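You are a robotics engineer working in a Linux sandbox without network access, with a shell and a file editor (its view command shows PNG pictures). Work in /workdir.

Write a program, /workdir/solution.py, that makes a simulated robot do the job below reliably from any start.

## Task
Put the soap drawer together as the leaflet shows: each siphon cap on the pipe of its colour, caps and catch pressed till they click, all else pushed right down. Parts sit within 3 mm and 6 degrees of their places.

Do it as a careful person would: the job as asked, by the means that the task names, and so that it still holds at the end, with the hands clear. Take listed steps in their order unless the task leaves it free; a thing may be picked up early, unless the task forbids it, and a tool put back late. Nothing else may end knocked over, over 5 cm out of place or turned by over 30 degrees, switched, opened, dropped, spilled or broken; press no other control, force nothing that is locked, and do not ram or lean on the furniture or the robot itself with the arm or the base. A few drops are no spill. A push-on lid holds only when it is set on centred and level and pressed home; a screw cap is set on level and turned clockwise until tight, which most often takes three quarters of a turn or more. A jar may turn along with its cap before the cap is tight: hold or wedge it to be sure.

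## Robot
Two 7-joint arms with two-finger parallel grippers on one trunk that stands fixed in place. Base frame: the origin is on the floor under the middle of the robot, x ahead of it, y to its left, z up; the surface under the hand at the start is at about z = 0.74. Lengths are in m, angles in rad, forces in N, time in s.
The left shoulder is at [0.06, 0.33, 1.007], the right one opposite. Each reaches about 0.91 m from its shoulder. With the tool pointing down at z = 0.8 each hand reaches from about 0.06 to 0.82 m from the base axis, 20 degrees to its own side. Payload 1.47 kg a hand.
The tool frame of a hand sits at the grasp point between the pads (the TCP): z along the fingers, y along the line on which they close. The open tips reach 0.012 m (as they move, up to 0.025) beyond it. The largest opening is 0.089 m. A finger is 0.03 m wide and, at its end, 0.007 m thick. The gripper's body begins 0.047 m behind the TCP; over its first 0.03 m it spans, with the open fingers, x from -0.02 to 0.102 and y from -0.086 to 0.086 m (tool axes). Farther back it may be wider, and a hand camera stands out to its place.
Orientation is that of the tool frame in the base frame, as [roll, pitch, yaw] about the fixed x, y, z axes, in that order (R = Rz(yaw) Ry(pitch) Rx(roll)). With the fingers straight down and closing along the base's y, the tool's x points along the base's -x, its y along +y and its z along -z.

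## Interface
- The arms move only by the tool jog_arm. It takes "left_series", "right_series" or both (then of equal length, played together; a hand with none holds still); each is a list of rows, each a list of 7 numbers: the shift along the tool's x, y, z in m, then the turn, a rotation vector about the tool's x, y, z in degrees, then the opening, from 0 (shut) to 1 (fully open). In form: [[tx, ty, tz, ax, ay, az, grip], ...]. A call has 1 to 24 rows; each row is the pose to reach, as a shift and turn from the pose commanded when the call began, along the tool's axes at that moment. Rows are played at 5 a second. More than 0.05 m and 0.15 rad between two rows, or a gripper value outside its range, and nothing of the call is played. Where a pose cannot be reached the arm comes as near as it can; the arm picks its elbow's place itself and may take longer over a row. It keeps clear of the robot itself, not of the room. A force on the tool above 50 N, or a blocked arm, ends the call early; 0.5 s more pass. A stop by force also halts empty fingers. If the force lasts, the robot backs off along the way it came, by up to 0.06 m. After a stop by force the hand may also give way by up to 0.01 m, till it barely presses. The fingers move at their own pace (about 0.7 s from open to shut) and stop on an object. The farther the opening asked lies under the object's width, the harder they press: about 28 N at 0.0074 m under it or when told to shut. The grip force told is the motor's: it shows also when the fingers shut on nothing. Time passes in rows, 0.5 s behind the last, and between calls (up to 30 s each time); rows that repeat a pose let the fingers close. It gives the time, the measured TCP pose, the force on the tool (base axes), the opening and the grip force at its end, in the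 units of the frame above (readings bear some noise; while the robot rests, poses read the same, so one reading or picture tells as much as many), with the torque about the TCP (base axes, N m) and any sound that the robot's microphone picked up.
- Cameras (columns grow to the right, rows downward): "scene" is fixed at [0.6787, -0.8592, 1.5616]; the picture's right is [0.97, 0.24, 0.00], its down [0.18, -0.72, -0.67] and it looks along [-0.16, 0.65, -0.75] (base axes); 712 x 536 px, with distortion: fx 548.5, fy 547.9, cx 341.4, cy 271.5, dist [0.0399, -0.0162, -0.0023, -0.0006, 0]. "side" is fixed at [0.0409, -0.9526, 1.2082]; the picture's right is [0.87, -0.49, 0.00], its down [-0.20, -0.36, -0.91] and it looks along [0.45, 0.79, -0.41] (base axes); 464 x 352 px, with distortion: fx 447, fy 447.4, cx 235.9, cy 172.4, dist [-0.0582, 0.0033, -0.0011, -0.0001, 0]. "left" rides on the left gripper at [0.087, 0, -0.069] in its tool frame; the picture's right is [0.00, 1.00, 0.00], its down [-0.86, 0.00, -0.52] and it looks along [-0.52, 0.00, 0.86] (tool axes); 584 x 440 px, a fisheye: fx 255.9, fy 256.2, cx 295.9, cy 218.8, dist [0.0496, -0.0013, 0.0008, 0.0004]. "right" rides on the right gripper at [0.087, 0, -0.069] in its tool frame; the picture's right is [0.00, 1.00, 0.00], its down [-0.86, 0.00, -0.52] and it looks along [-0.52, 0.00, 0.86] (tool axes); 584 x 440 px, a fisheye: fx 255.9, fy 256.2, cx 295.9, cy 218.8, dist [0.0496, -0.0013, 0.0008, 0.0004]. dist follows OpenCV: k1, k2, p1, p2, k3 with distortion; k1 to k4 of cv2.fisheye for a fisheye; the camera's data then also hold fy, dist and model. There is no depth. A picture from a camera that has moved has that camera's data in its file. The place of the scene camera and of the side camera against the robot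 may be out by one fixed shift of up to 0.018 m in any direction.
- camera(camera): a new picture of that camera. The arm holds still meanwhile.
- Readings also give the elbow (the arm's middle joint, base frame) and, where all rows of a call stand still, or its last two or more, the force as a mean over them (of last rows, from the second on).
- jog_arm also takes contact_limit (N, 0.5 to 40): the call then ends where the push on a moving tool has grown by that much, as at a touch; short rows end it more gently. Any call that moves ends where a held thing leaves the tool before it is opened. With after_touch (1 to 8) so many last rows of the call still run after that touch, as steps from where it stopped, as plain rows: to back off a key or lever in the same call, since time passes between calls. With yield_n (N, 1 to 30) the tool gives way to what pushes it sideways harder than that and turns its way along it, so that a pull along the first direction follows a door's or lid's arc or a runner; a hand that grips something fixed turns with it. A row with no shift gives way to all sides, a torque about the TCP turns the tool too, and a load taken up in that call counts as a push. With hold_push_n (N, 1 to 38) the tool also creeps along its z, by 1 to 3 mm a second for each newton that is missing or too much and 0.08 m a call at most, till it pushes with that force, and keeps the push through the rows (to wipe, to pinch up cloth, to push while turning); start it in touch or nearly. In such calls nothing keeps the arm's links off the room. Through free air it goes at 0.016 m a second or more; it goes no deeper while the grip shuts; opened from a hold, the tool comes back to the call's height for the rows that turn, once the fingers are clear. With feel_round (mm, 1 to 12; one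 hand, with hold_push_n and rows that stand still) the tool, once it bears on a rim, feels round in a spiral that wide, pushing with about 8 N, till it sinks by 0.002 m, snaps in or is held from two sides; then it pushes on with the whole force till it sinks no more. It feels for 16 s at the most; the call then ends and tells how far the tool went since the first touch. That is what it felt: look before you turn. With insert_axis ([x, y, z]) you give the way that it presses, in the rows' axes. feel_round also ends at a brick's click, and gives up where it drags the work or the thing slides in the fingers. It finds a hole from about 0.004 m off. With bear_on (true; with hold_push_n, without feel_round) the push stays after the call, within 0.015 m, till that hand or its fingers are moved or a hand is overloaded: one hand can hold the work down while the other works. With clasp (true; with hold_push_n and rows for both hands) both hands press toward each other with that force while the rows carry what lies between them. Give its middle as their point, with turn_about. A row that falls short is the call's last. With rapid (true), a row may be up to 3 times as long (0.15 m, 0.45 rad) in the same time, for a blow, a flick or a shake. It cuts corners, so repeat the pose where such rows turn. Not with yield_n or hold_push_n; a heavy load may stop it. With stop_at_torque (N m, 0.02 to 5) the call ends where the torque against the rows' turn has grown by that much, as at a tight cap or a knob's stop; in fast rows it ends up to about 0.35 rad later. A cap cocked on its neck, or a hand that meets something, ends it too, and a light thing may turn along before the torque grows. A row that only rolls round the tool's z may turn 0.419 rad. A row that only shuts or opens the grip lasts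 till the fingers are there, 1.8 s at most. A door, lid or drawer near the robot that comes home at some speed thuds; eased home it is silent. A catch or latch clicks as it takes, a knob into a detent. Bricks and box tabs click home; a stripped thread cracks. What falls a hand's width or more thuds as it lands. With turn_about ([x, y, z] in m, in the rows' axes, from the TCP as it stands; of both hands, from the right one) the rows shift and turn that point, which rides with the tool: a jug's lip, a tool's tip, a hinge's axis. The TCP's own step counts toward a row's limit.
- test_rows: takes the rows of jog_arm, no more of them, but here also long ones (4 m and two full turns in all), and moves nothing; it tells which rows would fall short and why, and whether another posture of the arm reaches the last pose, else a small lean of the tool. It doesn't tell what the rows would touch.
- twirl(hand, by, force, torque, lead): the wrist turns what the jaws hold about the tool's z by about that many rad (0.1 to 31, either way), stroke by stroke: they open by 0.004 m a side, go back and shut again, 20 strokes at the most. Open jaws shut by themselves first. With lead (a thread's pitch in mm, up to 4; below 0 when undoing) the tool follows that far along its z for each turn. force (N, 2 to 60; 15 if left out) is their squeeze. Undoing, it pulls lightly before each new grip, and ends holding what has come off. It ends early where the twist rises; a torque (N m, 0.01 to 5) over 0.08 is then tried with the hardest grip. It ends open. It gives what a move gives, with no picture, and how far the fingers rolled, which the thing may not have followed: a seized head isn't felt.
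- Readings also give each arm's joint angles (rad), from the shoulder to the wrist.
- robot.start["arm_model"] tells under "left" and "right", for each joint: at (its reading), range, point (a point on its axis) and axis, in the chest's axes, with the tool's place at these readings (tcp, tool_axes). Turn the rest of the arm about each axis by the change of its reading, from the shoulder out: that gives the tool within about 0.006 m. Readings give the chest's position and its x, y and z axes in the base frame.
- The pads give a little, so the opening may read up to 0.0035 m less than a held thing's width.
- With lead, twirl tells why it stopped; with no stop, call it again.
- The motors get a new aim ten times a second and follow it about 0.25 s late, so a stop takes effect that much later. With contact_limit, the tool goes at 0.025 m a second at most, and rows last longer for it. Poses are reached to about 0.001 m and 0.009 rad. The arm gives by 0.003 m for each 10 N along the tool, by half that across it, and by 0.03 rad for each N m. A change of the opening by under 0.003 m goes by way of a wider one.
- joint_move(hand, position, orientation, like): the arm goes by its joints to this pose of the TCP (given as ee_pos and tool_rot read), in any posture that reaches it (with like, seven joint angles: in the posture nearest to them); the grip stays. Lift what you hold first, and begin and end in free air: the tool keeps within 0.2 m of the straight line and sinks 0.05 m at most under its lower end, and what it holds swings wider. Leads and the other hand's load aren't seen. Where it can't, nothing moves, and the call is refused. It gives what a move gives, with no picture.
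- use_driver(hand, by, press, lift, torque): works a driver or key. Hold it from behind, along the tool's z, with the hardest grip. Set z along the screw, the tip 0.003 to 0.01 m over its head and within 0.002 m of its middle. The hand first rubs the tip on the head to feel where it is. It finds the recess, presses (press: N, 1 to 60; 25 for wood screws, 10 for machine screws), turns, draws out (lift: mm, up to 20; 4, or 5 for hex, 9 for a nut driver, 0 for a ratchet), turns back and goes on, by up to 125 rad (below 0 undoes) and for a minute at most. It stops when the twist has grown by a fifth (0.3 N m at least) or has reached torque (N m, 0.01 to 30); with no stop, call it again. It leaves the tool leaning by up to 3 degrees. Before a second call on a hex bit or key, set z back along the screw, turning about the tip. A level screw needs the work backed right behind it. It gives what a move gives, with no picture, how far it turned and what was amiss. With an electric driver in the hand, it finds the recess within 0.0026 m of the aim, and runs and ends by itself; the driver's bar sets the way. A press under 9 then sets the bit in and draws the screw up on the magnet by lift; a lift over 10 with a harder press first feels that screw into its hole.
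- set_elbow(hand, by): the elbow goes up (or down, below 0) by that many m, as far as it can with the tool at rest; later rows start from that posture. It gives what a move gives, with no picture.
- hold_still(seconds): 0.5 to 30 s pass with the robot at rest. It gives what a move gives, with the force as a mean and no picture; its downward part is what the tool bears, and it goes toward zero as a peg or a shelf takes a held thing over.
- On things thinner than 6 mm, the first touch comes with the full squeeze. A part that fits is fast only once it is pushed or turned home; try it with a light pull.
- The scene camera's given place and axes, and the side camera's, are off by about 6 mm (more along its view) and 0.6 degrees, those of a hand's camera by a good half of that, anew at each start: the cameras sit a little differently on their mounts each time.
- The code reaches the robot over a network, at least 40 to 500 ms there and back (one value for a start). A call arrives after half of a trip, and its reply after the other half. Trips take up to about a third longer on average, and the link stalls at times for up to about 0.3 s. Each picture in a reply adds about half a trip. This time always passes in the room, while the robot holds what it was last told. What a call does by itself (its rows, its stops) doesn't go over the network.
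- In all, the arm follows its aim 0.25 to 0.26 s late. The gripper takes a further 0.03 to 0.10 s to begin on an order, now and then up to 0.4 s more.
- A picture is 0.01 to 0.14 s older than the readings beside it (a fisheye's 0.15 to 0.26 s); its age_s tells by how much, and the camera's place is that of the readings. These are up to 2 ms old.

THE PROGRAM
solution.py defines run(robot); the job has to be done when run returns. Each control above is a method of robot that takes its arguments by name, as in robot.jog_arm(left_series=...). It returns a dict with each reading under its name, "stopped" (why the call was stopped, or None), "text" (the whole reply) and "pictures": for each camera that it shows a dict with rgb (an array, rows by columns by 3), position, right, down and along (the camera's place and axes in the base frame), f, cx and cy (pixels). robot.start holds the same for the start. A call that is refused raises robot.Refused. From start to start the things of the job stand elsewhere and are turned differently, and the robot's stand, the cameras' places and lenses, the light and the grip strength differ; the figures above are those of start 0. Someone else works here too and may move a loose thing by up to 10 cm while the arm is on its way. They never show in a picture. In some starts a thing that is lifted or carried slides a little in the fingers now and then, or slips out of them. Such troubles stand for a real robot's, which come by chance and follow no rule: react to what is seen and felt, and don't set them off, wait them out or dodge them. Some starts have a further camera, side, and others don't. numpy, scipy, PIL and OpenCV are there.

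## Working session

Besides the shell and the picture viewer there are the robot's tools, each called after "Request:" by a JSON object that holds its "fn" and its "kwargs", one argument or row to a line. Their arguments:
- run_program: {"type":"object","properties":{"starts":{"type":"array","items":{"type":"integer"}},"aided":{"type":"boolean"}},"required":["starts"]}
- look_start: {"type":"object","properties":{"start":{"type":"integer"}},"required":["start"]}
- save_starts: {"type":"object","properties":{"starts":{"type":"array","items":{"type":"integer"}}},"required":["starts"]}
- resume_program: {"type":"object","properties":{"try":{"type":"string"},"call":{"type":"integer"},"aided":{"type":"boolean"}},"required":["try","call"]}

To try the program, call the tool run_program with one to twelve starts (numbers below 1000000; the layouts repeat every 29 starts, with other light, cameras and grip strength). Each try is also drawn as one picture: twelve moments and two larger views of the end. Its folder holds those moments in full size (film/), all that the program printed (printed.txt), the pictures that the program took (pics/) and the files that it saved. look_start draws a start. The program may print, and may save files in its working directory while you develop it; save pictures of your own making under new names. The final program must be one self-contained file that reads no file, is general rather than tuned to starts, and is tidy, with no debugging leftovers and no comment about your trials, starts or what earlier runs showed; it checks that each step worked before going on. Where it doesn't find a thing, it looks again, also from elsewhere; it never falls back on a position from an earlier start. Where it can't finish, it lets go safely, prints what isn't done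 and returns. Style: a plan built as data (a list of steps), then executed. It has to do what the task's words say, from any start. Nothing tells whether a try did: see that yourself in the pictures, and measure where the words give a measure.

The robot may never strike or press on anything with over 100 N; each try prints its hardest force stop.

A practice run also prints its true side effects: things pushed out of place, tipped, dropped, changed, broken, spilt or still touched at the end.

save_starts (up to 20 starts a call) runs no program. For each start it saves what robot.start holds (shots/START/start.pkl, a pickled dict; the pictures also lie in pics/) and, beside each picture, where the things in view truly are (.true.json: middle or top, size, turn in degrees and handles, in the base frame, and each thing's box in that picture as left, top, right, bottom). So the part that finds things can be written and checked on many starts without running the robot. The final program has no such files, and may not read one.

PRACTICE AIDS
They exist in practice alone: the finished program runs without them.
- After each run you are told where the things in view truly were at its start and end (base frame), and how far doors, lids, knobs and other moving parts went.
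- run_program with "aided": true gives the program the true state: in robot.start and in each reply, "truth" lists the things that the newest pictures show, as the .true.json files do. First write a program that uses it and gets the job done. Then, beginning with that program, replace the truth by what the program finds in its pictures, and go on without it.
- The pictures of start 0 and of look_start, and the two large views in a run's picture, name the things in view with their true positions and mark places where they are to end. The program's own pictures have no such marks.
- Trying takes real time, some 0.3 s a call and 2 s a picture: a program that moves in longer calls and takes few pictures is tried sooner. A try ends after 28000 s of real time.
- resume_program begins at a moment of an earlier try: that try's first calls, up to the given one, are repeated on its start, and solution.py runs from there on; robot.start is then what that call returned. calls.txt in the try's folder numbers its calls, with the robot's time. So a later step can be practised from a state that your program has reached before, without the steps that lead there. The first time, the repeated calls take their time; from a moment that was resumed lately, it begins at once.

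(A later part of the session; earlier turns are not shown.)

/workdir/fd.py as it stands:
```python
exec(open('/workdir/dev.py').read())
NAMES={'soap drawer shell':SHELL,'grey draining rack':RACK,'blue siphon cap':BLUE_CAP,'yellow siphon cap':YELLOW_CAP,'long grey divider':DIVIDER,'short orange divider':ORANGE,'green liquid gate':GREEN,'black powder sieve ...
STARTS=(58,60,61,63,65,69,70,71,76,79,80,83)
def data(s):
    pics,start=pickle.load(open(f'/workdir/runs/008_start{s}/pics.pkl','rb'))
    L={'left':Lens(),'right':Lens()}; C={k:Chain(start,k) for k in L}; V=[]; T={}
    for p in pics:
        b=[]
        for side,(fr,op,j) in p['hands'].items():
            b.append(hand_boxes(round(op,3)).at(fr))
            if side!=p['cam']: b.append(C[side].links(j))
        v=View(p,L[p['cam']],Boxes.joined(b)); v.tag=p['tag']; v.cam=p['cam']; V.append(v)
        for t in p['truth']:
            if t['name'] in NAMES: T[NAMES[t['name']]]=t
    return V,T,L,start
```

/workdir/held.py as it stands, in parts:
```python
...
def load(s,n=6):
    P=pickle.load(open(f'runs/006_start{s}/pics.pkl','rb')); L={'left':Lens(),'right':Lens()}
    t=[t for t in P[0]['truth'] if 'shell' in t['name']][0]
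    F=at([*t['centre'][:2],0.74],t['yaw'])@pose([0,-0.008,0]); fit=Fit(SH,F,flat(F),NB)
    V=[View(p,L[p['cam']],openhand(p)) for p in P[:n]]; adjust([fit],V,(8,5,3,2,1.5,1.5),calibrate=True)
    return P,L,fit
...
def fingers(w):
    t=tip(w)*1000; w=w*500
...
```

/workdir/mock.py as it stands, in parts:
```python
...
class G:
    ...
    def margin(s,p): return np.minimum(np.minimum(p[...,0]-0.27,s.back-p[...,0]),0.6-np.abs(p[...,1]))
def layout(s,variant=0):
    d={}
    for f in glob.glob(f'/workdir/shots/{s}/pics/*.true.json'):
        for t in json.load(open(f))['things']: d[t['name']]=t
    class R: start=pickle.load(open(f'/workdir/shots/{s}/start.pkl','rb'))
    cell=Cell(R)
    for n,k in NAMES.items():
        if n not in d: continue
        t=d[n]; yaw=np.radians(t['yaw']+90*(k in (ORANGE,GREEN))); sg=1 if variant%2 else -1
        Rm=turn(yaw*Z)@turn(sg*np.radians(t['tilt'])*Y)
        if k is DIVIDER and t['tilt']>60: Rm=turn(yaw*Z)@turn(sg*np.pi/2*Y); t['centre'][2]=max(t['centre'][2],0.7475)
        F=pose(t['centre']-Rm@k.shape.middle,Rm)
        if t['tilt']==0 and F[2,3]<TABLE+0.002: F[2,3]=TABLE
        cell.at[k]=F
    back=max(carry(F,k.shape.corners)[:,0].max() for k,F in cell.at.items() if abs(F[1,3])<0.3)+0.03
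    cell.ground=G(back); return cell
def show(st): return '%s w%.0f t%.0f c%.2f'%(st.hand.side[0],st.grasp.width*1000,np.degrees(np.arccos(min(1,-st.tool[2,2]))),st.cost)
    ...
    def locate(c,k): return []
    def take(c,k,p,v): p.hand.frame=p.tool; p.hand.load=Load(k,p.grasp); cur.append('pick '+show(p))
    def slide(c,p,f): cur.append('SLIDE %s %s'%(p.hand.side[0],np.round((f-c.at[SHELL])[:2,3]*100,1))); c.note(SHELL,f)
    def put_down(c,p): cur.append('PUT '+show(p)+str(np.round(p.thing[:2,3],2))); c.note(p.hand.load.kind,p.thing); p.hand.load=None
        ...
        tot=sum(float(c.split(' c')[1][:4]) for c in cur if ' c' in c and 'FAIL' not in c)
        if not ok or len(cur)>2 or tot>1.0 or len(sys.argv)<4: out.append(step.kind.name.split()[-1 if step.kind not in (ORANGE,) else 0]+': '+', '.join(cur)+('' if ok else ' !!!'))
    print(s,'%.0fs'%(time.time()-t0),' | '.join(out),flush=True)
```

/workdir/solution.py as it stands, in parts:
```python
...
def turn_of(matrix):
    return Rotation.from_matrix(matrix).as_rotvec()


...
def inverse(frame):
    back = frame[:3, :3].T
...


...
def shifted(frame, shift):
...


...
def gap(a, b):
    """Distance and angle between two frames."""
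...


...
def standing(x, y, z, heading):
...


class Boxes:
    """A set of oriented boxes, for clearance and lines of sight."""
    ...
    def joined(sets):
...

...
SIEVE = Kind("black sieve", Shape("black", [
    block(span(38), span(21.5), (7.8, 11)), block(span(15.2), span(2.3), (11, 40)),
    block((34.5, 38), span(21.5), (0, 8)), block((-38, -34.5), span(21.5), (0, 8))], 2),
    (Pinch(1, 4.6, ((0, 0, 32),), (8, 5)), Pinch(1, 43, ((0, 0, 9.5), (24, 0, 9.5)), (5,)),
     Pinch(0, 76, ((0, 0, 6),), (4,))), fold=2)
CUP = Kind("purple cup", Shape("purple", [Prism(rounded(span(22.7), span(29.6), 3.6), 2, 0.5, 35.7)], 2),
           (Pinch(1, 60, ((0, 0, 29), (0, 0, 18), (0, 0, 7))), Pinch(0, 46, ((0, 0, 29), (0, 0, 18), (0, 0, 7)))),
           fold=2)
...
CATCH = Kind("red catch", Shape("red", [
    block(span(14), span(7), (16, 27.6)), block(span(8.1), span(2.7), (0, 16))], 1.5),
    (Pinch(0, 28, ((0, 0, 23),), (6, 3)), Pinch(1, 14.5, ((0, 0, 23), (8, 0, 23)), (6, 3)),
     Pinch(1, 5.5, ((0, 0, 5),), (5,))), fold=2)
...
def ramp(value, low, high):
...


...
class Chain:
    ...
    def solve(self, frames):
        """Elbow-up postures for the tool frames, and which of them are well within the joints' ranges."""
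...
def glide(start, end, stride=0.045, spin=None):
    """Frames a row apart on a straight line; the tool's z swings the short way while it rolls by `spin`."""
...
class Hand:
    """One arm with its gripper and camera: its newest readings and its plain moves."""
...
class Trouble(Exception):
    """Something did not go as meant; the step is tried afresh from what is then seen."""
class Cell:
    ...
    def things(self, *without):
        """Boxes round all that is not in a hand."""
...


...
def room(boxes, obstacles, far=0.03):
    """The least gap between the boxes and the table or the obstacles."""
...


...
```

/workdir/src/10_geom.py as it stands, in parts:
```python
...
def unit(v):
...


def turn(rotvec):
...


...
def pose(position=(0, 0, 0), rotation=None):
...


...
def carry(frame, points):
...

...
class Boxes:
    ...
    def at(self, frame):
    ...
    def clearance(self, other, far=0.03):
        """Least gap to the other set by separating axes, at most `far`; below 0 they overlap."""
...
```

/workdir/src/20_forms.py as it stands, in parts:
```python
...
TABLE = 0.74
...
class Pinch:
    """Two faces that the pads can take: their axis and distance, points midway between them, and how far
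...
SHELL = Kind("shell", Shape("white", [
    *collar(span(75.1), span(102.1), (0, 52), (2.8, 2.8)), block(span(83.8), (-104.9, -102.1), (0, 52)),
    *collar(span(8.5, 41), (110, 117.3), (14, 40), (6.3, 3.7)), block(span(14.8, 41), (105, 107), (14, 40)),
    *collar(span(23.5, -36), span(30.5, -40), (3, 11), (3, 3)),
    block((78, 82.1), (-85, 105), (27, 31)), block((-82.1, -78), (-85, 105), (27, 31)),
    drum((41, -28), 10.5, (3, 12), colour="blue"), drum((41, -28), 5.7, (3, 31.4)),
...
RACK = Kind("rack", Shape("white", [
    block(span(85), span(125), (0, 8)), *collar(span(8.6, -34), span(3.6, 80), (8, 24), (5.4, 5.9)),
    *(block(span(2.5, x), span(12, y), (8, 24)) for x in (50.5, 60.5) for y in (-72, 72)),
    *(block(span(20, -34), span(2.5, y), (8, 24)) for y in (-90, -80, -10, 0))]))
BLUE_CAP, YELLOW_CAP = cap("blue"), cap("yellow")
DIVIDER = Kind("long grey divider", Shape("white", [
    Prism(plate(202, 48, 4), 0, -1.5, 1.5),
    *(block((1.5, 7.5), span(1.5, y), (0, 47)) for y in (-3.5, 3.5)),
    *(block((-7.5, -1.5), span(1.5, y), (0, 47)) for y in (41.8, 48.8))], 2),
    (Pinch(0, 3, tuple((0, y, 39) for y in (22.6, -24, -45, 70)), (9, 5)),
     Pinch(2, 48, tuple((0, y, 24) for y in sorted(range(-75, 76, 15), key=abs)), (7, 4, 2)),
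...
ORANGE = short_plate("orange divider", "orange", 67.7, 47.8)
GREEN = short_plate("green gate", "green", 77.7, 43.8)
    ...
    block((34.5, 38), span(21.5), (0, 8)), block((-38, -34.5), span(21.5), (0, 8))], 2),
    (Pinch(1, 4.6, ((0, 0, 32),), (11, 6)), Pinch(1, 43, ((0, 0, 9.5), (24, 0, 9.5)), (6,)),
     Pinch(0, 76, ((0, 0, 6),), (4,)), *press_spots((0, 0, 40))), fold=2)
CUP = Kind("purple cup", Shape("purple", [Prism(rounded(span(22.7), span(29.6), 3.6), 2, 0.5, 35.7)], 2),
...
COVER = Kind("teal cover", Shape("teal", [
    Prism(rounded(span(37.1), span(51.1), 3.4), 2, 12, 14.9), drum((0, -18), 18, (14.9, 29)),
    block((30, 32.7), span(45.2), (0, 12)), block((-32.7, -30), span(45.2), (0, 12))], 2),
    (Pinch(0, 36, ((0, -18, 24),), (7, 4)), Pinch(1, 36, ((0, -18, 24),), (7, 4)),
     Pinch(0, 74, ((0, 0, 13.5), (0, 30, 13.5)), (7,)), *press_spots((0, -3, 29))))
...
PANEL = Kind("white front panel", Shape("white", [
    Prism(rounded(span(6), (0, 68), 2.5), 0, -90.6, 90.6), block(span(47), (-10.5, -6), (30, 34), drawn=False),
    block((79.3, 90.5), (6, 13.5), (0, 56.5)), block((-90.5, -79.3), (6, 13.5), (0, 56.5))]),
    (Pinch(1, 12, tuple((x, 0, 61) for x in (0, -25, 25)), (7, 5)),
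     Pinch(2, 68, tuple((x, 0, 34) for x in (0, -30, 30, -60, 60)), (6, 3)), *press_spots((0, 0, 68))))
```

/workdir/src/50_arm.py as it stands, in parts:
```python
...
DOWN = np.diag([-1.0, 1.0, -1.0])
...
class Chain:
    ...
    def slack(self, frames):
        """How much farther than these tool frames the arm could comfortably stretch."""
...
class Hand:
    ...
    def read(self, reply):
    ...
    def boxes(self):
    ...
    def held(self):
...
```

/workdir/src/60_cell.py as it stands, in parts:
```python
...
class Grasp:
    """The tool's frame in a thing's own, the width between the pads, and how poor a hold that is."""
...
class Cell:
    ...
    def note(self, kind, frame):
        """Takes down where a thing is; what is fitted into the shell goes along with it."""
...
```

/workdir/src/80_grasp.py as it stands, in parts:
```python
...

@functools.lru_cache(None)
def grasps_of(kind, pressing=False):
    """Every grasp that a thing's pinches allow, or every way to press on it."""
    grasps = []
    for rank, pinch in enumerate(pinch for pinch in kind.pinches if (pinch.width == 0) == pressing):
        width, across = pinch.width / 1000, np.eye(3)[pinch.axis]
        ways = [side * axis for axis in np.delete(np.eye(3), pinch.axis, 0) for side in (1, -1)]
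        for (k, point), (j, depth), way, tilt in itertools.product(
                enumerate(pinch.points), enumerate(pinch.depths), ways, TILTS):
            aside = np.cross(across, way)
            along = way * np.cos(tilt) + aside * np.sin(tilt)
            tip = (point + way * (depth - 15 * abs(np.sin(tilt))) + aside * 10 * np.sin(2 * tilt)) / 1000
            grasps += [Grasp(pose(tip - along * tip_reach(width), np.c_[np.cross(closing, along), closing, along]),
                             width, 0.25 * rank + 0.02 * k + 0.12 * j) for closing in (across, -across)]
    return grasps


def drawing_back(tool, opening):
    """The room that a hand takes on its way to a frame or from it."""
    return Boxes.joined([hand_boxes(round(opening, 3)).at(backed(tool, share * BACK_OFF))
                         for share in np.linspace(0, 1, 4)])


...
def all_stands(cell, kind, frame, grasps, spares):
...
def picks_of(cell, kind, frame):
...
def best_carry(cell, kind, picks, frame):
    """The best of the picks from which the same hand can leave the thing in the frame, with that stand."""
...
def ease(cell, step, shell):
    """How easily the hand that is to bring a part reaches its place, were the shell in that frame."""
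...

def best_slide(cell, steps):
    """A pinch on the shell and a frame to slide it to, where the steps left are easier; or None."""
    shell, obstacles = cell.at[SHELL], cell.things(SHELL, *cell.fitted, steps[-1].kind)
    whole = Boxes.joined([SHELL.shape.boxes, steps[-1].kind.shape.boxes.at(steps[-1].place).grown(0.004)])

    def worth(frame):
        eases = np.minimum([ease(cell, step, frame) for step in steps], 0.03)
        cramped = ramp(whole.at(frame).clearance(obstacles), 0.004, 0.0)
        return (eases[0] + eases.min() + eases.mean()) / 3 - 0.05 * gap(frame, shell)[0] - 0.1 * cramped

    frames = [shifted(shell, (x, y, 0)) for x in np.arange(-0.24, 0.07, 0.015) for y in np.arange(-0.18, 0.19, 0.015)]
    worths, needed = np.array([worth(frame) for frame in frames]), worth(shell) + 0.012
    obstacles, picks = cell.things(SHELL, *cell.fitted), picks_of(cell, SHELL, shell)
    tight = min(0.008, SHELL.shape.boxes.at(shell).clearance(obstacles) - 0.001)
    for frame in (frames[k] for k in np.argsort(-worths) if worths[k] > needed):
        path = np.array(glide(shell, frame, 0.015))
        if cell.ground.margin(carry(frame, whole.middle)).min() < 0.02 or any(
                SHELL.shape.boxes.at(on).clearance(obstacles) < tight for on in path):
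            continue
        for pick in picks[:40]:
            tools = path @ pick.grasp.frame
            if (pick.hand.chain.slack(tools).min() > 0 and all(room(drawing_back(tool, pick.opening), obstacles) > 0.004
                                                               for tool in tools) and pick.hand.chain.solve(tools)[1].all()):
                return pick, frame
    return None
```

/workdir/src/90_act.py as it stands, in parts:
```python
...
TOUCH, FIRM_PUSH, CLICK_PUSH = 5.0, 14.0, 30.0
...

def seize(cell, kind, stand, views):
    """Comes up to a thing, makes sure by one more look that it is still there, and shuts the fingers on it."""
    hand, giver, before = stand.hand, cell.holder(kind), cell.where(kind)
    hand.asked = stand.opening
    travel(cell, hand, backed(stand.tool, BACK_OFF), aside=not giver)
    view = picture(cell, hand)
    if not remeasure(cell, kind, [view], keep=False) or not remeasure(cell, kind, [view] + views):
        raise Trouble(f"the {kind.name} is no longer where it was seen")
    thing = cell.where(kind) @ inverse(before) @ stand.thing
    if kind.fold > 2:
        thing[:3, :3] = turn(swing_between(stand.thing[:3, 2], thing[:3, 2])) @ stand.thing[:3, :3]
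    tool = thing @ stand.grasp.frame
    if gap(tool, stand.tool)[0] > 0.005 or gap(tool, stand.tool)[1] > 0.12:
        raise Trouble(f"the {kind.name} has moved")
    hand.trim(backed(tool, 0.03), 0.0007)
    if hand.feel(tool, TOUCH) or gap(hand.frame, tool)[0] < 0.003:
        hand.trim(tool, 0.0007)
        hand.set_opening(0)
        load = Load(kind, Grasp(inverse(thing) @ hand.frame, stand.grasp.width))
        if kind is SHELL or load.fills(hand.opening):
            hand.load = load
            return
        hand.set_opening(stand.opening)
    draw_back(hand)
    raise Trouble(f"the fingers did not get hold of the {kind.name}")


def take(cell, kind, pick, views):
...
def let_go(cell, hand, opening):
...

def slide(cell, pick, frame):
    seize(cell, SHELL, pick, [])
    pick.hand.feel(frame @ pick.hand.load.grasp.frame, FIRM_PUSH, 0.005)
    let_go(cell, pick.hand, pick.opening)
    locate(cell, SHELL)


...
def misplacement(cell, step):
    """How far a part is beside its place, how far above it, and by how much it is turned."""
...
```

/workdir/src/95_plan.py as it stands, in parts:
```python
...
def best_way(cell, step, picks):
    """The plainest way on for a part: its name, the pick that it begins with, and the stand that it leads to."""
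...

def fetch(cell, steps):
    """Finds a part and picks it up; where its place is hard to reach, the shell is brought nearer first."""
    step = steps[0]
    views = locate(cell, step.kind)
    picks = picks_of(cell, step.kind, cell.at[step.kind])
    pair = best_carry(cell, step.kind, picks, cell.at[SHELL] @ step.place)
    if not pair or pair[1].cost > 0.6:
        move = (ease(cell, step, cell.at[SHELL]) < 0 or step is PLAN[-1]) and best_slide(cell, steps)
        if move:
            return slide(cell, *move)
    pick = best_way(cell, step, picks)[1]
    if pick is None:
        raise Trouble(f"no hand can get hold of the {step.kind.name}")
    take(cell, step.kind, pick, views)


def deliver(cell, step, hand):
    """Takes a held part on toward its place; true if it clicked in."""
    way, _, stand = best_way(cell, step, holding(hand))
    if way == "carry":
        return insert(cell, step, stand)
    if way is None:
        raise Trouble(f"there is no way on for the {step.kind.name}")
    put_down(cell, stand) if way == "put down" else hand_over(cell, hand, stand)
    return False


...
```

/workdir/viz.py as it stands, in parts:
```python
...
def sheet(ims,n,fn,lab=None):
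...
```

```bash
cd /workdir && ls src && cat > t6.py <<'E'
exec(open('/workdir/mock.py').read().split("if __name__")[0])
ims=[]
for s,k in ((1,CATCH),(3,SIEVE),(12,SIEVE),(21,CUP),(8,CATCH),(4,CUP)):
    c=layout(s,s); F=c.at[k]
    print(s,k.name,F[:3,3],np.degrees(np.arctan2(F[1,0],F[0,0])),'back',c.ground.back,{q.name:round(1000*k.shape.boxes.at(F).clearance(q.shape.boxes.at(G_),0.06)) for q,G_ in c.at.items() if q is not k and k.shape.boxes.at(F).clearance(q.shape.boxes.at(G_),0.06)<0.06})
    for h in c.hands:
        print('  ',h.side,'slack',[round(float(h.chain.slack(pose(F[:3,3]+0.03*Z,turn(t*unit(np.cross(F[:3,3]-h.chain.shoulder,Z)))@DOWN))),3) for t in (0,0.2,0.4,0.6,0.8,1.0)])
    im=np.full((400,500,3),255,np.uint8)
    for q,G_ in c.at.items():
        for p in q.shape.prisms:
            P=carry(G_,p.corners); u=np.c_[250-P[:,1]*420,440-P[:,0]*420].astype(np.int32)
            cv2.polylines(im,[cv2.convexHull(u)],True,(255,0,0) if q is k else (0,0,0),1)
    ims.append(im)
sheet(ims,3,'v/lay.png')
E
python t6.py
```

```text
00_head.py
10_geom.py
20_forms.py
30_fit.py
40_find.py
50_arm.py
60_cell.py
70_look.py
80_grasp.py
90_act.py
95_plan.py
1 red catch [0.679 0.067 0.74 ] 145.0 back 0.7244831636745033 {'shell': 49}
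   left slack [0.035, 0.083, 0.124, 0.155, 0.174, 0.176]
   right slack [-0.028, 0.02, 0.061, 0.093, 0.113, 0.117]
3 black sieve [ 0.841 -0.12   0.74 ] -76.0 back 0.9010543901477213 {'shell': 15}
   left slack [-0.193, -0.146, -0.104, -0.071, -0.05, -0.042]
   right slack [-0.101, -0.053, -0.012, 0.02, 0.041, 0.047]
12 black sieve [ 0.908 -0.309  0.74 ] 44.0 back 0.8489348111687547 {}
   left slack [-0.354, -0.306, -0.264, -0.231, -0.208, -0.198]
   right slack [-0.14, -0.093, -0.051, -0.019, 0.002, 0.01]
21 purple cup [ 0.835 -0.032  0.74 ] -20.0 back 0.8953859606943222 {}
   left slack [-0.147, -0.1, -0.058, -0.025, -0.004, 0.003]
   right slack [-0.122, -0.075, -0.033, -0.001, 0.02, 0.027]
8 red catch [0.742 0.047 0.74 ] -144.0 back 0.7874407346872966 {'shell': 47}
   left slack [-0.03, 0.017, 0.059, 0.091, 0.11, 0.115]
   right slack [-0.071, -0.024, 0.018, 0.05, 0.07, 0.076]
4 purple cup [ 0.72  -0.208  0.74 ] 83.0 back 0.7817070705476215 {'shell': 26, 'black sieve': 48}
   left slack [-0.144, -0.096, -0.054, -0.022, -0.001, 0.006]
   right slack [0.037, 0.084, 0.125, 0.157, 0.175, 0.177]
```

View /workdir/v/lay.png

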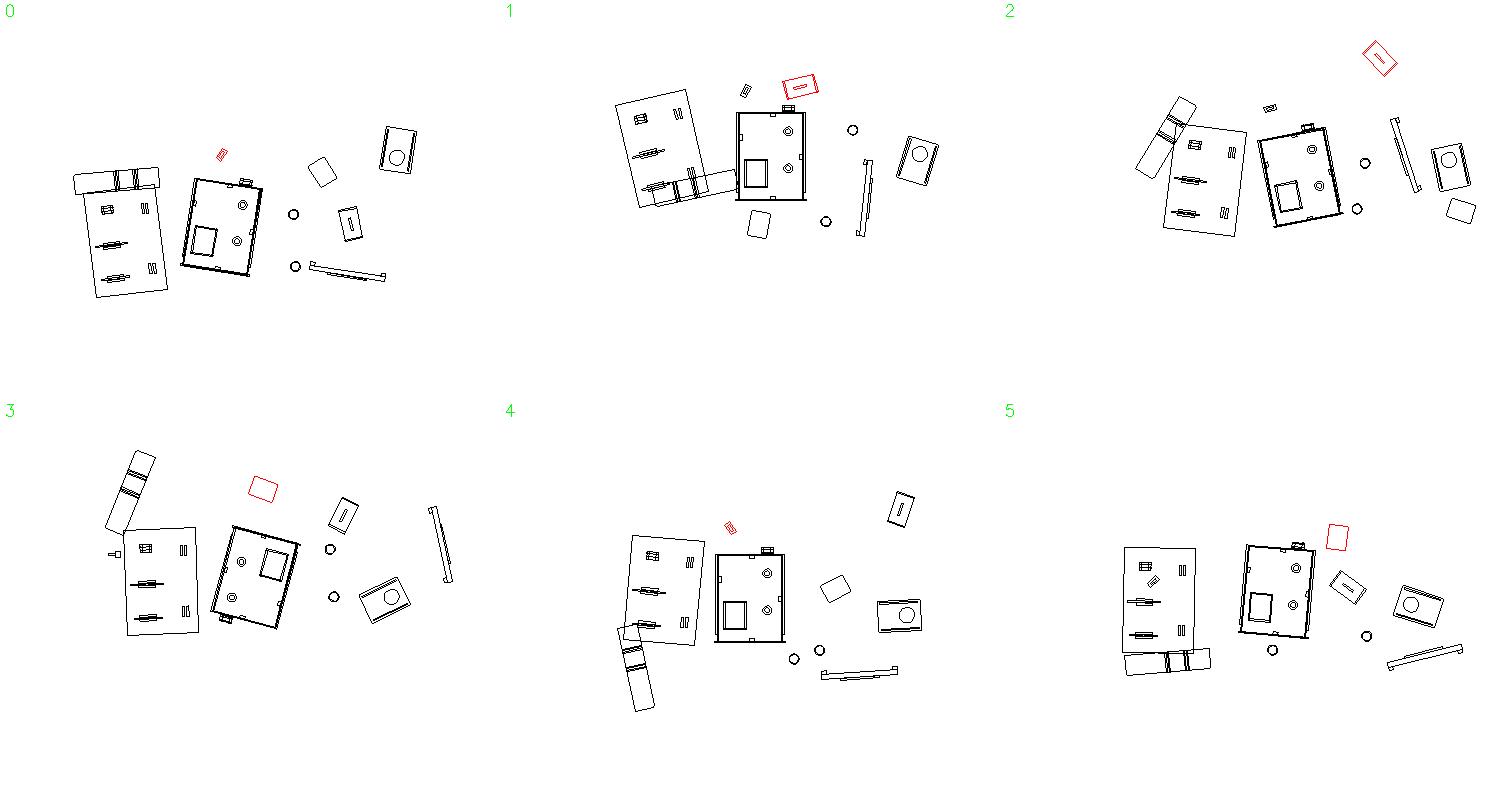

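```bash
cd /workdir && python - <<'E'
def sub(f,a,b,n=1):
    s=open(f).read(); assert a in s,(f,a); open(f,'w').write(s.replace(a,b,n))
sub('src/20_forms.py','''(Pinch(1, 4.6, ((0, 0, 32),), (11, 6)), Pinch(1, 43, ((0, 0, 9.5), (24, 0, 9.5)), (6,)),
     Pinch(0, 76''','''(Pinch(1, 4.6, ((0, 0, 32),), (11, 6)), Pinch(0, 30.4, ((0, 0, 30),), (11,)),
     Pinch(1, 43, ((0, 0, 9.5), (24, 0, 9.5)), (6,)), Pinch(0, 76''')
g='src/80_grasp.py'
sub(g,'0.25 * rank + 0.02','0.25 * rank ** 2 + 0.02')
sub(g,'''def drawing_back(''','''@functools.lru_cache(None)
def skewed_grasps_of(kind):
    """Grasps that come at a thing's faces askew; they do for sliding it, as it turns to fit the fingers."""
    return [Grasp(about @ standing(0, 0, 0, skew) @ inverse(about) @ grasp.frame, grasp.width, grasp.cost + abs(skew))
            for grasp in grasps_of(kind) if grasp.frame[2, 2] < -0.5 and abs(grasp.frame[2, 1]) < 0.1
            for about in [pose(carry(grasp.frame, 0.015 * Z))] for skew in (-0.7, -0.45, -0.2, 0.2, 0.45, 0.7)]


def drawing_back(''')
s=open(g).read(); i=s.index('def best_slide')
s=s[:i]+'''def first_slide(cell, kind, picks, frames):
    """The first of the frames to which one of the picks can slide a thing over free table, with that pick."""
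    start, boxes = cell.at[kind], kind.shape.boxes
    obstacles = cell.things(kind, *(cell.fitted if kind is SHELL else ()))
    tight = min(0.008, boxes.at(start).clearance(obstacles) - 0.001)
    for frame in frames:
        path = np.array(glide(start, frame, 0.015))
        if cell.ground.margin(carry(frame, boxes.middle)).min() < 0.02 or any(
                boxes.at(passed).clearance(obstacles) < tight for passed in path):
            continue
        for pick in picks[:40]:
            tools, chain = path @ inverse(start) @ pick.tool, pick.hand.chain
            if chain.slack(tools).min() > 0 and all(room(drawing_back(tool, pick.opening), obstacles) > 0.002
                                                    for tool in tools) and chain.solve(tools)[1].all():
                return pick, tools[-1]
    return None


def shifts_of(frame):
    return [shifted(frame, (x, y, 0)) for x in np.arange(-0.24, 0.07, 0.015) for y in np.arange(-0.18, 0.19, 0.015)]


def shell_slide(cell, steps):
    """A slide of the shell to where the steps left are easier and the last part has room; or None."""
    shell, last = cell.at[SHELL], steps[-1]
    whole = Boxes.joined([SHELL.shape.boxes, last.kind.shape.boxes.at(last.place)])
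    obstacles = cell.things(SHELL, *cell.fitted, last.kind)

    def worth(frame):
        eases = np.minimum([ease(cell, step, frame) for step in steps], 0.03)
        cramped = ramp(whole.at(frame).clearance(obstacles), 0.008, 0.002)
        return (eases[0] + eases.min() + eases.mean()) / 3 - 0.05 * gap(frame, shell)[0] - 0.05 * cramped

    needed = worth(shell) + 0.012
    frames = sorted((frame for frame in shifts_of(shell) if worth(frame) > needed), key=worth, reverse=True)
    return frames and first_slide(cell, SHELL, picks_of(cell, SHELL, shell), frames)


def nearer_slide(cell, kind, picks):
    """A slide that brings a far thing within easy reach, or nearer to it; or None."""
    start = cell.at[kind]

    def worth(frame):
        spot = pose(carry(frame, kind.shape.middle) + 0.02 * Z, DOWN)
        return min(0.02, max(hand.chain.slack(spot) for hand in cell.hands)) - 0.1 * gap(frame, start)[0]

    needed = worth(start) + 0.02
    frames = sorted((frame for frame in shifts_of(start) if worth(frame) > needed), key=worth, reverse=True)
    return frames and first_slide(cell, kind, picks or all_stands(
        cell, kind, start, skewed_grasps_of(kind), (0.016, 0.028, 0.04)), frames)
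'''
open(g,'w').write(s)
a='src/90_act.py'
sub(a,'def seize(cell, kind, stand, views):','def seize(cell, kind, stand, views, squarely=True):')
sub(a,'if kind is SHELL or load.fills','if not squarely or load.fills')
sub(a,'''def slide(cell, pick, frame):
    seize(cell, SHELL, pick, [])
    pick.hand.feel(frame @ pick.hand.load.grasp.frame, FIRM_PUSH, 0.005)
    let_go(cell, pick.hand, pick.opening)
    locate(cell, SHELL)
''','''def slide(cell, kind, pick, tool):
    """Slides a thing over the table by as much as the tool's frame lies from the pick."""
    seize(cell, kind, pick, [], squarely=False)
    pick.hand.feel(shifted(pick.hand.frame, (tool - pick.tool)[:3, 3]), FIRM_PUSH, 0.005)
    let_go(cell, pick.hand, pick.opening)
    locate(cell, kind)
''')
p='src/95_plan.py'
s=open(p).read(); i=s.index('def fetch'); j=s.index('def deliver')
s=s[:i]+'''def fetch(cell, steps):
    """Finds a part and picks it up; where it or its place is hard to reach, it or the shell is slid nearer first."""
    step, kind = steps[0], steps[0].kind
    views = locate(cell, kind)
    picks = picks_of(cell, kind, cell.at[kind])
    pair = best_carry(cell, kind, picks, cell.at[SHELL] @ step.place)
    if not pair or pair[1].cost > 0.6:
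        if move := (ease(cell, step, cell.at[SHELL]) < 0 or step is steps[-1]) and shell_slide(cell, steps):
            return slide(cell, SHELL, *move)
        if move := (not picks or picks[0].cost > 1.2 and not kind.stands) and nearer_slide(cell, kind, picks):
            return slide(cell, kind, *move)
    pick = best_way(cell, step, picks)[1]
    if pick is None:
        raise Trouble(f"no hand can get hold of the {kind.name}")
    take(cell, kind, pick, views)


'''+s[j:]
open(p,'w').write(s)
sub('mock.py','<0.3)+0.03','<0.3)+0.09')
sub('mock.py',"""def slide(c,p,f): cur.append('SLIDE %s %s'%(p.hand.side[0],np.round((f-c.at[SHELL])[:2,3]*100,1))); c.note(SHELL,f)""","""def slide(c,k,p,t): d=(t-p.tool)[:3,3]; cur.append('SLIDE %s %s %s'%(k.name[-5:],show(p),np.round(d[:2]*100,1))); c.note(k,shifted(c.at[k],d))""")
sub('mock.py',"if not ok or len(cur)>2 or tot>1.0","if not ok or len(cur)>2+(step.kind is DIVIDER) or tot>1.0")
E
cat > tail.py <<'E'


# ================= dev harness =================
import pickle, time, traceback, sys
LOG=open('log.txt','w'); np.set_printoptions(precision=2,suppress=True,linewidth=200)
NAMES={'soap drawer shell':SHELL,'grey draining rack':RACK,'blue siphon cap':BLUE_CAP,'yellow siphon cap':YELLOW_CAP,'long grey divider':DIVIDER,'short orange divider':ORANGE,'green liquid gate':GREEN,'black powder sieve':SIEVE,'purple gel cup':CUP,'teal softener cover':COVER,'red release catch':CATCH,'white front panel':PANEL}
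ST=dict(t=0,n=0,depth=0,cell=None,pic=0,truth={})
def log(*a): print('%4d %5.0f'%(ST['n'],ST['t']),' '*ST['depth'],*a,file=LOG,flush=True)
def brief(x):
    if isinstance(x,Kind): return x.name
    if isinstance(x,Hand): return x.side
    if isinstance(x,Step): return x.kind.name
    if isinstance(x,Stand): return '[%s w%.0f o%.0f t%.0f c%.2f]'%(x.hand.side[0],x.grasp.width*1000,x.opening*1000,np.degrees(np.arccos(min(1,-x.tool[2,2]))),x.cost)
    if isinstance(x,(bool,np.bool_,str,type(None))): return str(x)
    if isinstance(x,float): return '%.4g'%x
    return ''
def fr(F): return '%s r%s'%(np.round(F[:3,3]*1000,1),np.round(np.degrees(turn_of(F[:3,:3])),1))
def traced(name,after=None):
    f=globals()[name]
    def g(*a,**k):
        log(name,*filter(None,map(brief,a))); ST['depth']+=1
        try: r=f(*a,**k)
        except Trouble as e: log('TROUBLE',e); raise
        finally: ST['depth']-=1
        if after: after(r,*a)
        return r
    globals()[name]=g
def state(c):
    return dict(at={k.name:F for k,F in c.at.items()},fitted=[k.name for k in c.fitted],hands={h.side:dict(frame=h.frame,opening=h.opening,joints=h.joints,lens=(h.lens.twist,h.lens.weight,h.lens.cast),camera=h.camera,load=h.load and (h.load.kind.name,h.load.grasp.frame,h.load.grasp.width)) for h in c.hands},ground=c.ground and (c.ground.inland.astype(np.float32),vars(c.ground.back_row)))
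class Spy:
    def __init__(s,r): s.r=r; s.start=r.start; s.Refused=r.Refused
    def __getattr__(s,name):
        def call(**k):
            rep=getattr(s.r,name)(**k); ST['n']+=1; ST['t']=rep.get('time',ST['t'])
            for t in rep.get('truth') or []:
                if t['name'] in NAMES: ST['truth'][NAMES[t['name']]]=t
            odd={q:v for q,v in rep.items() if q not in s.start and q not in ('truth','every row is in reach') and 'mean' not in q}
            if (rep['stopped'] or odd) and name!='test_rows': log('~',name,str(rep['stopped'])[:60],str(odd)[:150])
            if name=='test_rows' and odd: log('~ short',str(odd)[:140])
            if name=='camera':
                ST['pic']+=1; pickle.dump((rep['pictures'][k['camera']],k['camera'],state(ST['cell']),rep.get('truth')),open('p%03d.pkl'%ST['pic'],'wb'))
            return rep
        return call
_picture=picture
def picture(cell,hand):
    v=_picture(cell,hand); v.tag='%s%d'%(hand.side[0],ST['pic']); return v
_refit=refit
def refit(cell,kind,views,frames):
    f=_refit(cell,kind,views,frames); k=int(np.argmin([gap(f.frame,F)[1] for F in frames])); t=ST['truth'].get(kind)
    log('refit',kind.name,','.join(v.tag for v in views),'%.2f'%f.score,'alt%d'%k*bool(k),'d',np.round((f.frame-frames[k])[:3,3]*1000,1),'%.1fdeg'%np.degrees(gap(f.frame,frames[k])[1]),*(['err',np.round(1000*(carry(f.frame,kind.shape.middle)-t['centre']))] if t else [])); return f
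_adjust=adjust
def adjust(fits,*a,**k):
    r=_adjust(fits,*a,**k); ST.setdefault('scores',[]).append(round(float(fits[0].score),2)); return r
_gauge=gauge
def gauge(cell,hand,views,**k):
    g=hand.load.grasp.frame; ST['scores']=[]; r=_gauge(cell,hand,views,**k)
    log('gauge',','.join(v.tag for v in views),r,ST['scores'][:4],max(ST['scores']),fr(inverse(hand.load.grasp.frame)@g)); return r
_search=search
def search(cell,kind,*a):
    f=_search(cell,kind,*a); t=ST['truth'].get(kind)
    if f is None or f.score<0.3 or kind is DIVIDER or len(a)>2 or (t and np.linalg.norm(carry(f.frame,kind.shape.middle)-t['centre'])>0.005): log('search',kind.name,f and ('%.2f'%f.score,fr(f.frame)),t and t['centre'])
    return f
_feel=Hand.feel
def feel(h,target,limit,*a):
    r=_feel(h,target,limit,*a); log('feel',limit,r,'left',np.round((h.frame-target)[:3,3]*1000,1),'F',h.force,*(['z%.1f'%((h.held()[2,3]-TABLE)*1000)] if h.load else [])); return r
Hand.feel=feel
_open=Hand.set_opening
def set_opening(h,o): _open(h,o); log('opening %.1f -> %.1f'%(o*1000,h.opening*1000),'F',h.force)
Hand.set_opening=set_opening
for n in ('take_stock','locate','seize','put_down','hand_over','slide','press','unwind','survey','stand_clear'): traced(n)
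traced('insert',lambda r,*a: log('clicked',r))
traced('inspect',lambda r,c,s: log('=> seen',r,'off',fr(inverse(c.at[SHELL]@s.place)@c.at[s.kind]),np.array(misplacement(c,s))*[1000,1000,57.3]))
traced('carry_out',lambda r,c,s: log('==== DONE' if r else '==== FAILED',s[0].kind.name))
_Cell=Cell
def Cell(r): ST['cell']=_Cell(r); return ST['cell']
_run=run
def print(*a,_p=print,**k):
    _p(*a,**k) if k else log('PRINT',*a)
def run(robot):
    pickle.dump(dict(robot.start),open('start.pkl','wb'))
    try: _run(Spy(robot))
    except Exception: log(traceback.format_exc()); sys.stdout.write(traceback.format_exc()[-300:])
    pickle.dump(state(ST['cell']),open('end.pkl','wb')); log('cpu',time.process_time())
E
cat > build.sh <<'E'
#!/bin/sh
cd /workdir; cat src/[0-9]*.py > solution.py
[ "$1" = dev ] && cat tail.py >> solution.py
python -c "compile(open('solution.py').read(),'s','exec')" && wc -l solution.py
E
chmod +x build.sh; ./build.sh dev
(python mock.py $(seq 0 14) > o1.txt 2>&1 & python mock.py $(seq 15 28) > o2.txt 2>&1; wait); cat o1.txt o2.txt | grep ':'
```

```text
1928 solution.py
2 9s divider: SLIDE shell r w3 t0 c0.00 [-15.   -1.5], pick l w48 t24 c1.00, HAND r w3 t45 c0.00, in r w3 t0 c0.00
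3 21s divider: SLIDE shell r w3 t0 c0.02 [ 0.  -1.5], pick l w48 t0 c0.43, HAND r w3 t45 c0.00, in r w3 t0 c0.00 | orange: SLIDE shell r w3 t0 c0.02 [0.  7.5], pick l w3 t12 c0.21, in l w3 t12 c0.31 | sieve: pick r w30 t36 c1.04, PUT r w30 t36 c1.10[0.38 0.  ], pick l w30 t12 c0.34, in l w30 t12 c0.49 | catch: SLIDE shell l w3 t0 c0.06 [-16.5   0. ], pick l w14 t36 c1.16, PUT l w14 t36 c1.07[ 0.38 -0.12], pick r w28 t0 c0.02, in r w28 t0 c0.32
4 11s catch: pick r w28 t24 c0.66, in r w28 t24 c0.49
5 13s cup: pick r w46 t24 c0.60, PUT r w46 t24 c0.61[ 0.38 -0.15], pick l w60 t0 c0.00, in l w60 t0 c0.00
7 17s catch: SLIDE shell l w3 t0 c0.00 [-7.5  6. ], pick l w14 t42 c1.64, HAND r w28 t61 c0.00, in r w28 t36 c0.79
11 12s divider: SLIDE shell r w3 t0 c0.00 [-7.5 -3. ], pick l w48 t0 c0.37, HAND r w3 t45 c0.00, in r w3 t0 c0.00 | cup: pick r w46 t42 c1.82, PUT r w46 t42 c1.44[0.38 0.  ], pick r w60 t0 c0.00, in r w60 t0 c0.00
12 8s divider: SLIDE shell r w3 t0 c0.00 [-9.  3.], pick l w48 t0 c0.43, HAND r w3 t45 c0.00, in r w3 t0 c0.00 | sieve: SLIDE sieve r w30 t42 c2.15 [-18.   9.], pick r w5 t0 c0.03, in r w5 t0 c0.00 | catch: pick r w28 t24 c0.61, in r w28 t24 c0.49
17 14s divider: SLIDE shell l w3 t0 c0.00 [-16.5  -7.5], pick l w48 t0 c0.44, HAND r w3 t45 c0.00, in r w3 t0 c0.00
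Traceback (most recent call last):
ValueError: could not convert string to float: 'up r'
```

Request:
{"fn": "run_program", "kwargs": {
  "starts": [109,87,95,103],
  "aided": true
}}

```text
start 109: the program ran to its end; ended at 1330 s after 833 calls; force stops 0; side effects: none; picture: runs/009_start109/film.png
truly, at the start (base frame, m): soap drawer shell middle [0.527, -0.123, 0.766], turned -2.0 degrees; long grey divider middle [0.525, 0.117, 0.772], turned -94.0 degrees; short orange divider middle [0.446, 0.212, 0.772], turned -94.0 degrees; green liquid gate middle [0.526, 0.207, 0.77], turned -94.0 degrees; purple gel cup middle [0.692, -0.08, 0.758], turned 103.0 degrees; black powder sieve middle [0.663, -0.408, 0.76], turned 62.0 degrees; teal softener cover middle [0.711, -0.283, 0.754], turned -172.0 degrees; white front panel middle [0.502, -0.502, 0.774], turned 41.0 degrees; blue siphon cap middle [0.502, -0.394, 0.756], turned 176.0 degrees; yellow siphon cap middle [0.649, -0.174, 0.756], turned 102.0 degrees; red release catch middle [0.678, 0.041, 0.754], turned -55.0 degrees; grey draining rack middle [0.529, 0.172, 0.752], turned -94.0 degrees
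truly, at the end (base frame, m): soap drawer shell middle [0.394, -0.054, 0.766], turned 116.0 degrees; long grey divider middle [0.525, 0.117, 0.772], turned -94.0 degrees; short orange divider middle [0.446, 0.212, 0.772], turned -94.0 degrees; green liquid gate middle [0.526, 0.207, 0.77], turned -94.0 degrees; purple gel cup middle [0.692, -0.08, 0.758], turned 103.0 degrees; black powder sieve middle [0.663, -0.408, 0.76], turned 62.0 degrees; teal softener cover middle [0.711, -0.283, 0.754], turned -172.0 degrees; white front panel middle [0.502, -0.502, 0.774], turned 41.0 degrees; blue siphon cap middle [0.408, -0.002, 0.768], turned -165.0 degrees; yellow siphon cap middle [0.649, -0.174, 0.756], turned 102.0 degrees; red release catch middle [0.678, 0.041, 0.754], turned -55.0 degrees; grey draining rack middle [0.529, 0.172, 0.752], turned -94.0 degrees

start 87: the program ran to its end; ended at 2153 s after 1157 calls; force stops 0; side effects: none; picture: runs/009_start87/film.png
truly, at the start (base frame, m): soap drawer shell middle [0.521, -0.061, 0.766], turned -93.0 degrees; long grey divider middle [0.733, -0.011, 0.748], turned 106.0 degrees; short orange divider middle [0.49, 0.17, 0.772], turned -90.0 degrees; green liquid gate middle [0.57, 0.17, 0.77], turned -90.0 degrees; purple gel cup middle [0.628, -0.33, 0.758], turned -33.0 degrees; black powder sieve middle [0.753, -0.379, 0.76], turned 128.0 degrees; teal softener cover middle [0.491, -0.367, 0.754], turned -104.0 degrees; white front panel middle [0.456, -0.552, 0.774], turned 74.0 degrees; blue siphon cap middle [0.448, -0.196, 0.756], turned 66.0 degrees; yellow siphon cap middle [0.556, -0.209, 0.756], turned 147.0 degrees; red release catch middle [0.738, 0.138,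 0.754], turned 62.0 degrees; grey draining rack middle [0.575, 0.135, 0.752], turned -90.0 degrees
truly, at the end (base frame, m): soap drawer shell middle [0.381, 0.036, 0.766], turned 13.0 degrees; long grey divider middle [0.736, -0.014, 0.748], turned 96.0 degrees; short orange divider middle [0.533, 0.142, 0.772], turned -90.0 degrees; green liquid gate middle [0.613, 0.173, 0.77], turned -91.0 degrees; purple gel cup middle [0.628, -0.33, 0.758], turned -33.0 degrees; black powder sieve middle [0.753, -0.379, 0.76], turned 128.0 degrees; teal softener cover middle [0.491, -0.367, 0.754], turned -104.0 degrees; white front panel middle [0.456, -0.552, 0.774], turned 74.0 degrees; blue siphon cap middle [0.429, 0.01, 0.768], turned 151.0 degrees; yellow siphon cap middle [0.409, 0.096, 0.768], turned -135.0 degrees; red release catch middle [0.789, 0.137, 0.754], turned 91.0 degrees

start 95: the program ran to its end; ended at 1880 s after 1157 calls; force stops 0; side effects: sd front on the floor; picture: runs/009_start95/film.png
truly, at the start (base frame, m): soap drawer shell middle [0.583, 0.0, 0.766], turned -90.0 degrees; long grey divider middle [0.41, 0.271, 0.747], turned -78.0 degrees; short orange divider middle [0.512, 0.246, 0.772], turned -95.0 degrees; green liquid gate middle [0.592, 0.24, 0.77], turned -95.0 degrees; purple gel cup middle [0.598, -0.204, 0.758], turned 29.0 degrees; black powder sieve middle [0.787, -0.359, 0.76], turned -19.0 degrees; teal softener cover middle [0.534, -0.356, 0.754], turned 3.0 degrees; white front panel middle [0.396, -0.261, 0.774], turned -86.0 degrees; blue siphon cap middle [0.431, -0.105, 0.756], turned -100.0 degrees; yellow siphon cap middle [0.452, -0.166, 0.756], turned -38.0 degrees; red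 release catch middle [0.742, 0.047, 0.754], turned -144.0 degrees; grey draining rack middle [0.594, 0.205, 0.752], turned -95.0 degrees
truly, at the end (base frame, m): soap drawer shell middle [0.414, -0.062, 0.766], turned 43.0 degrees; long grey divider middle [0.41, 0.271, 0.747], turned -78.0 degrees; short orange divider middle [0.512, 0.246, 0.772], turned -95.0 degrees; green liquid gate middle [0.592, 0.24, 0.77], turned -95.0 degrees; purple gel cup middle [0.602, -0.212, 0.758], turned 39.0 degrees; black powder sieve middle [0.787, -0.359, 0.76], turned -19.0 degrees; teal softener cover middle [0.534, -0.356, 0.754], turned 3.0 degrees; white front panel middle [0.384, -0.529, 0.012], turned -173.0 degrees; blue siphon cap middle [0.469, -0.06, 0.768], turned 58.0 degrees; yellow siphon cap middle [0.409, 0.004, 0.768], turned 15.0 degrees; red release catch middle [0.742, 0.047, 0.754], turned -144.0 degrees; grey draining rack middle [0.594, 0.205, 0.752], turned -95.0 degrees

start 103: the program ran to its end; ended at 2245 s after 1144 calls; force stops 0; side effects: none; picture: runs/009_start103/film.png
truly, at the start (base frame, m): soap drawer shell middle [0.568, 0.0, 0.766], turned -97.0 degrees; long grey divider middle [0.54, 0.2, 0.752], turned 96.0 degrees; short orange divider middle [0.461, 0.33, 0.772], turned -84.0 degrees; green liquid gate middle [0.54, 0.338, 0.77], turned -84.0 degrees; purple gel cup middle [0.758, -0.022, 0.758], turned -25.0 degrees; black powder sieve middle [0.514, -0.335, 0.76], turned -71.0 degrees; teal softener cover middle [0.767, -0.265, 0.754], turned 44.0 degrees; white front panel middle [0.385, -0.227, 0.774], turned 90.0 degrees; blue siphon cap middle [0.384, -0.045, 0.756], turned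 40.0 degrees; yellow siphon cap middle [0.602, -0.179, 0.756], turned 166.0 degrees; red release catch middle [0.76, 0.287, 0.754], turned 82.0 degrees; grey draining rack middle [0.549, 0.304, 0.752], turned -84.0 degrees
truly, at the end (base frame, m): soap drawer shell middle [0.469, -0.022, 0.766], turned 105.0 degrees; long grey divider middle [0.54, 0.2, 0.752], turned 96.0 degrees; short orange divider middle [0.461, 0.33, 0.772], turned -84.0 degrees; green liquid gate middle [0.54, 0.338, 0.77], turned -84.0 degrees; purple gel cup middle [0.746, -0.026, 0.758], turned -34.0 degrees; black powder sieve middle [0.514, -0.335, 0.76], turned -71.0 degrees; teal softener cover middle [0.767, -0.265, 0.754], turned 44.0 degrees; white front panel middle [0.385, -0.227, 0.774], turned 90.0 degrees; blue siphon cap middle [0.493, 0.027, 0.768], turned -59.0 degrees; yellow siphon cap middle [0.408, 0.004, 0.768], turned -15.0 degrees; red release catch middle [0.76, 0.287, 0.754], turned 82.0 degrees; grey draining rack middle [0.549, 0.304, 0.752], turned -84.0 degrees
```

```bash
cd /workdir && head -70 runs/009_start109/log.txt | cut -c1-190; grep -c . runs/009_start*/log.txt; tail -1 runs/009_start*/log.txt
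```

```text
   0     0  take_stock
   0     0   survey
   2     4    ~ jog_arm None {"right joints allow a turn about the tool's z of": [4.538, -2.793]}
   4    10    ~ jog_arm None {"left joints allow a turn about the tool's z of": [4.014, -3.142]}
   5    10    ~ camera None {'taken': ''}
   7    12    ~ jog_arm None {"left joints allow a turn about the tool's z of": [3.84, -2.443]}
   8    12    ~ camera None {'taken': ''}
  10    15    ~ jog_arm None {"left joints allow a turn about the tool's z of": [2.967, -3.316]}
  11    15    ~ camera None {'taken': ''}
  13    17    ~ jog_arm None {"left joints allow a turn about the tool's z of": [3.665, -4.014]}
  14    17    ~ camera None {'taken': ''}
  16    19    ~ jog_arm None {"left joints allow a turn about the tool's z of": [3.84, -4.538]}
  18    22    ~ jog_arm None {"right joints allow a turn about the tool's z of": [3.142, -4.014]}
  19    22    ~ camera None {'taken': ''}
  21    24    ~ jog_arm None {"right joints allow a turn about the tool's z of": [2.618, -3.84]}
  22    24    ~ camera None {'taken': ''}
  24    27    ~ jog_arm None {"right joints allow a turn about the tool's z of": [3.316, -2.793]}
  25    27    ~ camera None {'taken': ''}
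  27    29    ~ jog_arm None {"right joints allow a turn about the tool's z of": [4.014, -3.665]}
  28    29    ~ camera None {'taken': ''}
  30    37   ~ jog_arm None {"right joints allow a turn about the tool's z of": [2.618, -4.189]}
  31    38   ~ jog_arm None {"right joints allow a turn about the tool's z of": [2.618, -4.189]}
  32    38   ~ camera None {'taken': ''}
  34    43   ~ jog_arm None {"right joints allow a turn about the tool's z of": [1.745, -4.363]}
  35    44   ~ jog_arm None {"right joints allow a turn about the tool's z of": [1.745, -4.363]}
  36    44   ~ camera None {'taken': ''}
  38    50   ~ jog_arm None {"right joints allow a turn about the tool's z of": [2.618, -4.014]}
  39    52   ~ jog_arm None {"right joints allow a turn about the tool's z of": [3.84, -2.618]}
  40    52   ~ camera None {'taken': ''}
  42    57   ~ jog_arm None {"right joints allow a turn about the tool's z of": [4.538, -1.571]}
  43    57   ~ camera None {'taken': ''}
  45    64   ~ jog_arm None {"right joints allow a turn about the tool's z of": [4.538, -3.84]}
  47    69   ~ jog_arm None {"left joints allow a turn about the tool's z of": [1.222, -5.76]}
  48    69   ~ camera None {'taken': ''}
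  50    75   ~ jog_arm None {"left joints allow a turn about the tool's z of": [2.967, -3.665]}
  51    75   ~ camera None {'taken': ''}
  53    80   ~ jog_arm None {"left joints allow a turn about the tool's z of": [4.712, -1.92]}
  54    80   ~ camera None {'taken': ''}
  56    85   ~ jog_arm None {"left joints allow a turn about the tool's z of": [4.189, -1.92]}
  57    85   ~ camera None {'taken': ''}
  57    85   search green gate ('0.42', '[528.4 212.1 742.7] r[ -1.3  -0.8 175.4]') [0.526, 0.207, 0.77]
  57    85   search long grey divider ('0.39', '[526.7 118.5 747.4] r[  0.2   0.8 -94.1]') [0.525, 0.117, 0.772]
  57    85  carry_out
  57    85   locate blue cap
  59   113    ~ jog_arm None {"right joints allow a turn about the tool's z of": [4.014, -2.094]}
  60   113    ~ camera None {'taken': ''}
  60   113    refit blue cap r17 0.56  d [ 0.9 -1.1  0. ] 8.5deg err [ 1.  1. -0.]
  60   113   seize blue cap [r w24 o40 t0 c0.00]
  62   117    ~ jog_arm None {"right joints allow a turn about the tool's z of": [4.712, -1.396]}
  63   117    ~ camera None {'taken': ''}
  63   117    refit blue cap r18 0.44  d [-0.4 -0.7 -0. ] 3.3deg err [ 1.  0. -0.]
  63   117    refit blue cap r18,r17 0.47  d [-0.2 -0.4 -0. ] 21.1deg err [ 1.  1. -0.]
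  64   118    ~ jog_arm None {"right joints allow a turn about the tool's z of": [4.712, -2.094]}
  65   119    ~ jog_arm None {"right joints allow a turn about the tool's z of": [4.712, -2.094]}
  66   121    ~ jog_arm None {"right joints allow a turn about the tool's z of": [4.887, -2.094]}
  66   121    feel 5.0 True left [0.3 1.4 0.4] F [0.3 0.  0. ]
  67   122    ~ jog_arm None {"right joints allow a turn about the tool's z of": [4.887, -2.094]}
  68   123    ~ jog_arm None {"right joints allow a turn about the tool's z of": [4.887, -2.094]}
  69   124    ~ jog_arm None {"right joints allow a turn about the tool's z of": [4.887, -2.094]}
  69   124    opening 0.0 -> 23.5 F [-0.2  0.1  0.4]
  70   126   ~ jog_arm None {"right joints allow a turn about the tool's z of": [4.712, -2.094]}
  70   126   insert blue cap [r w24 o31 t0 c0.00]
  72   130    ~ jog_arm None {"right joints allow a turn about the tool's z of": [2.793, -4.014]}
  73   130    ~ camera None {'taken': ''}
  75   132    ~ jog_arm None {"left joints allow a turn about the tool's z of": [4.712, -1.396]}
  76   132    ~ camera None {'taken': ''}
  77   133    ~ jog_arm None {"right joints allow a turn about the tool's z of": [2.793, -4.014]}
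  77   133    refit shell r19,l20 0.48  d [-0.6  0.  -0.2] 0.2deg err [-0.  0. -0.]
  77   133    gauge r19,l20 False [0.21, 0.1, 0.1, 0.1] 0.23 [0. 0. 0.] r[0. 0. 0.]
  77   133    TROUBLE the blue cap was not seen in the hand
runs/009_start103/log.txt:1291
runs/009_start109/log.txt:925
runs/009_start87/log.txt:1302
runs/009_start95/log.txt:1294tail: option used in invalid context -- 1
```

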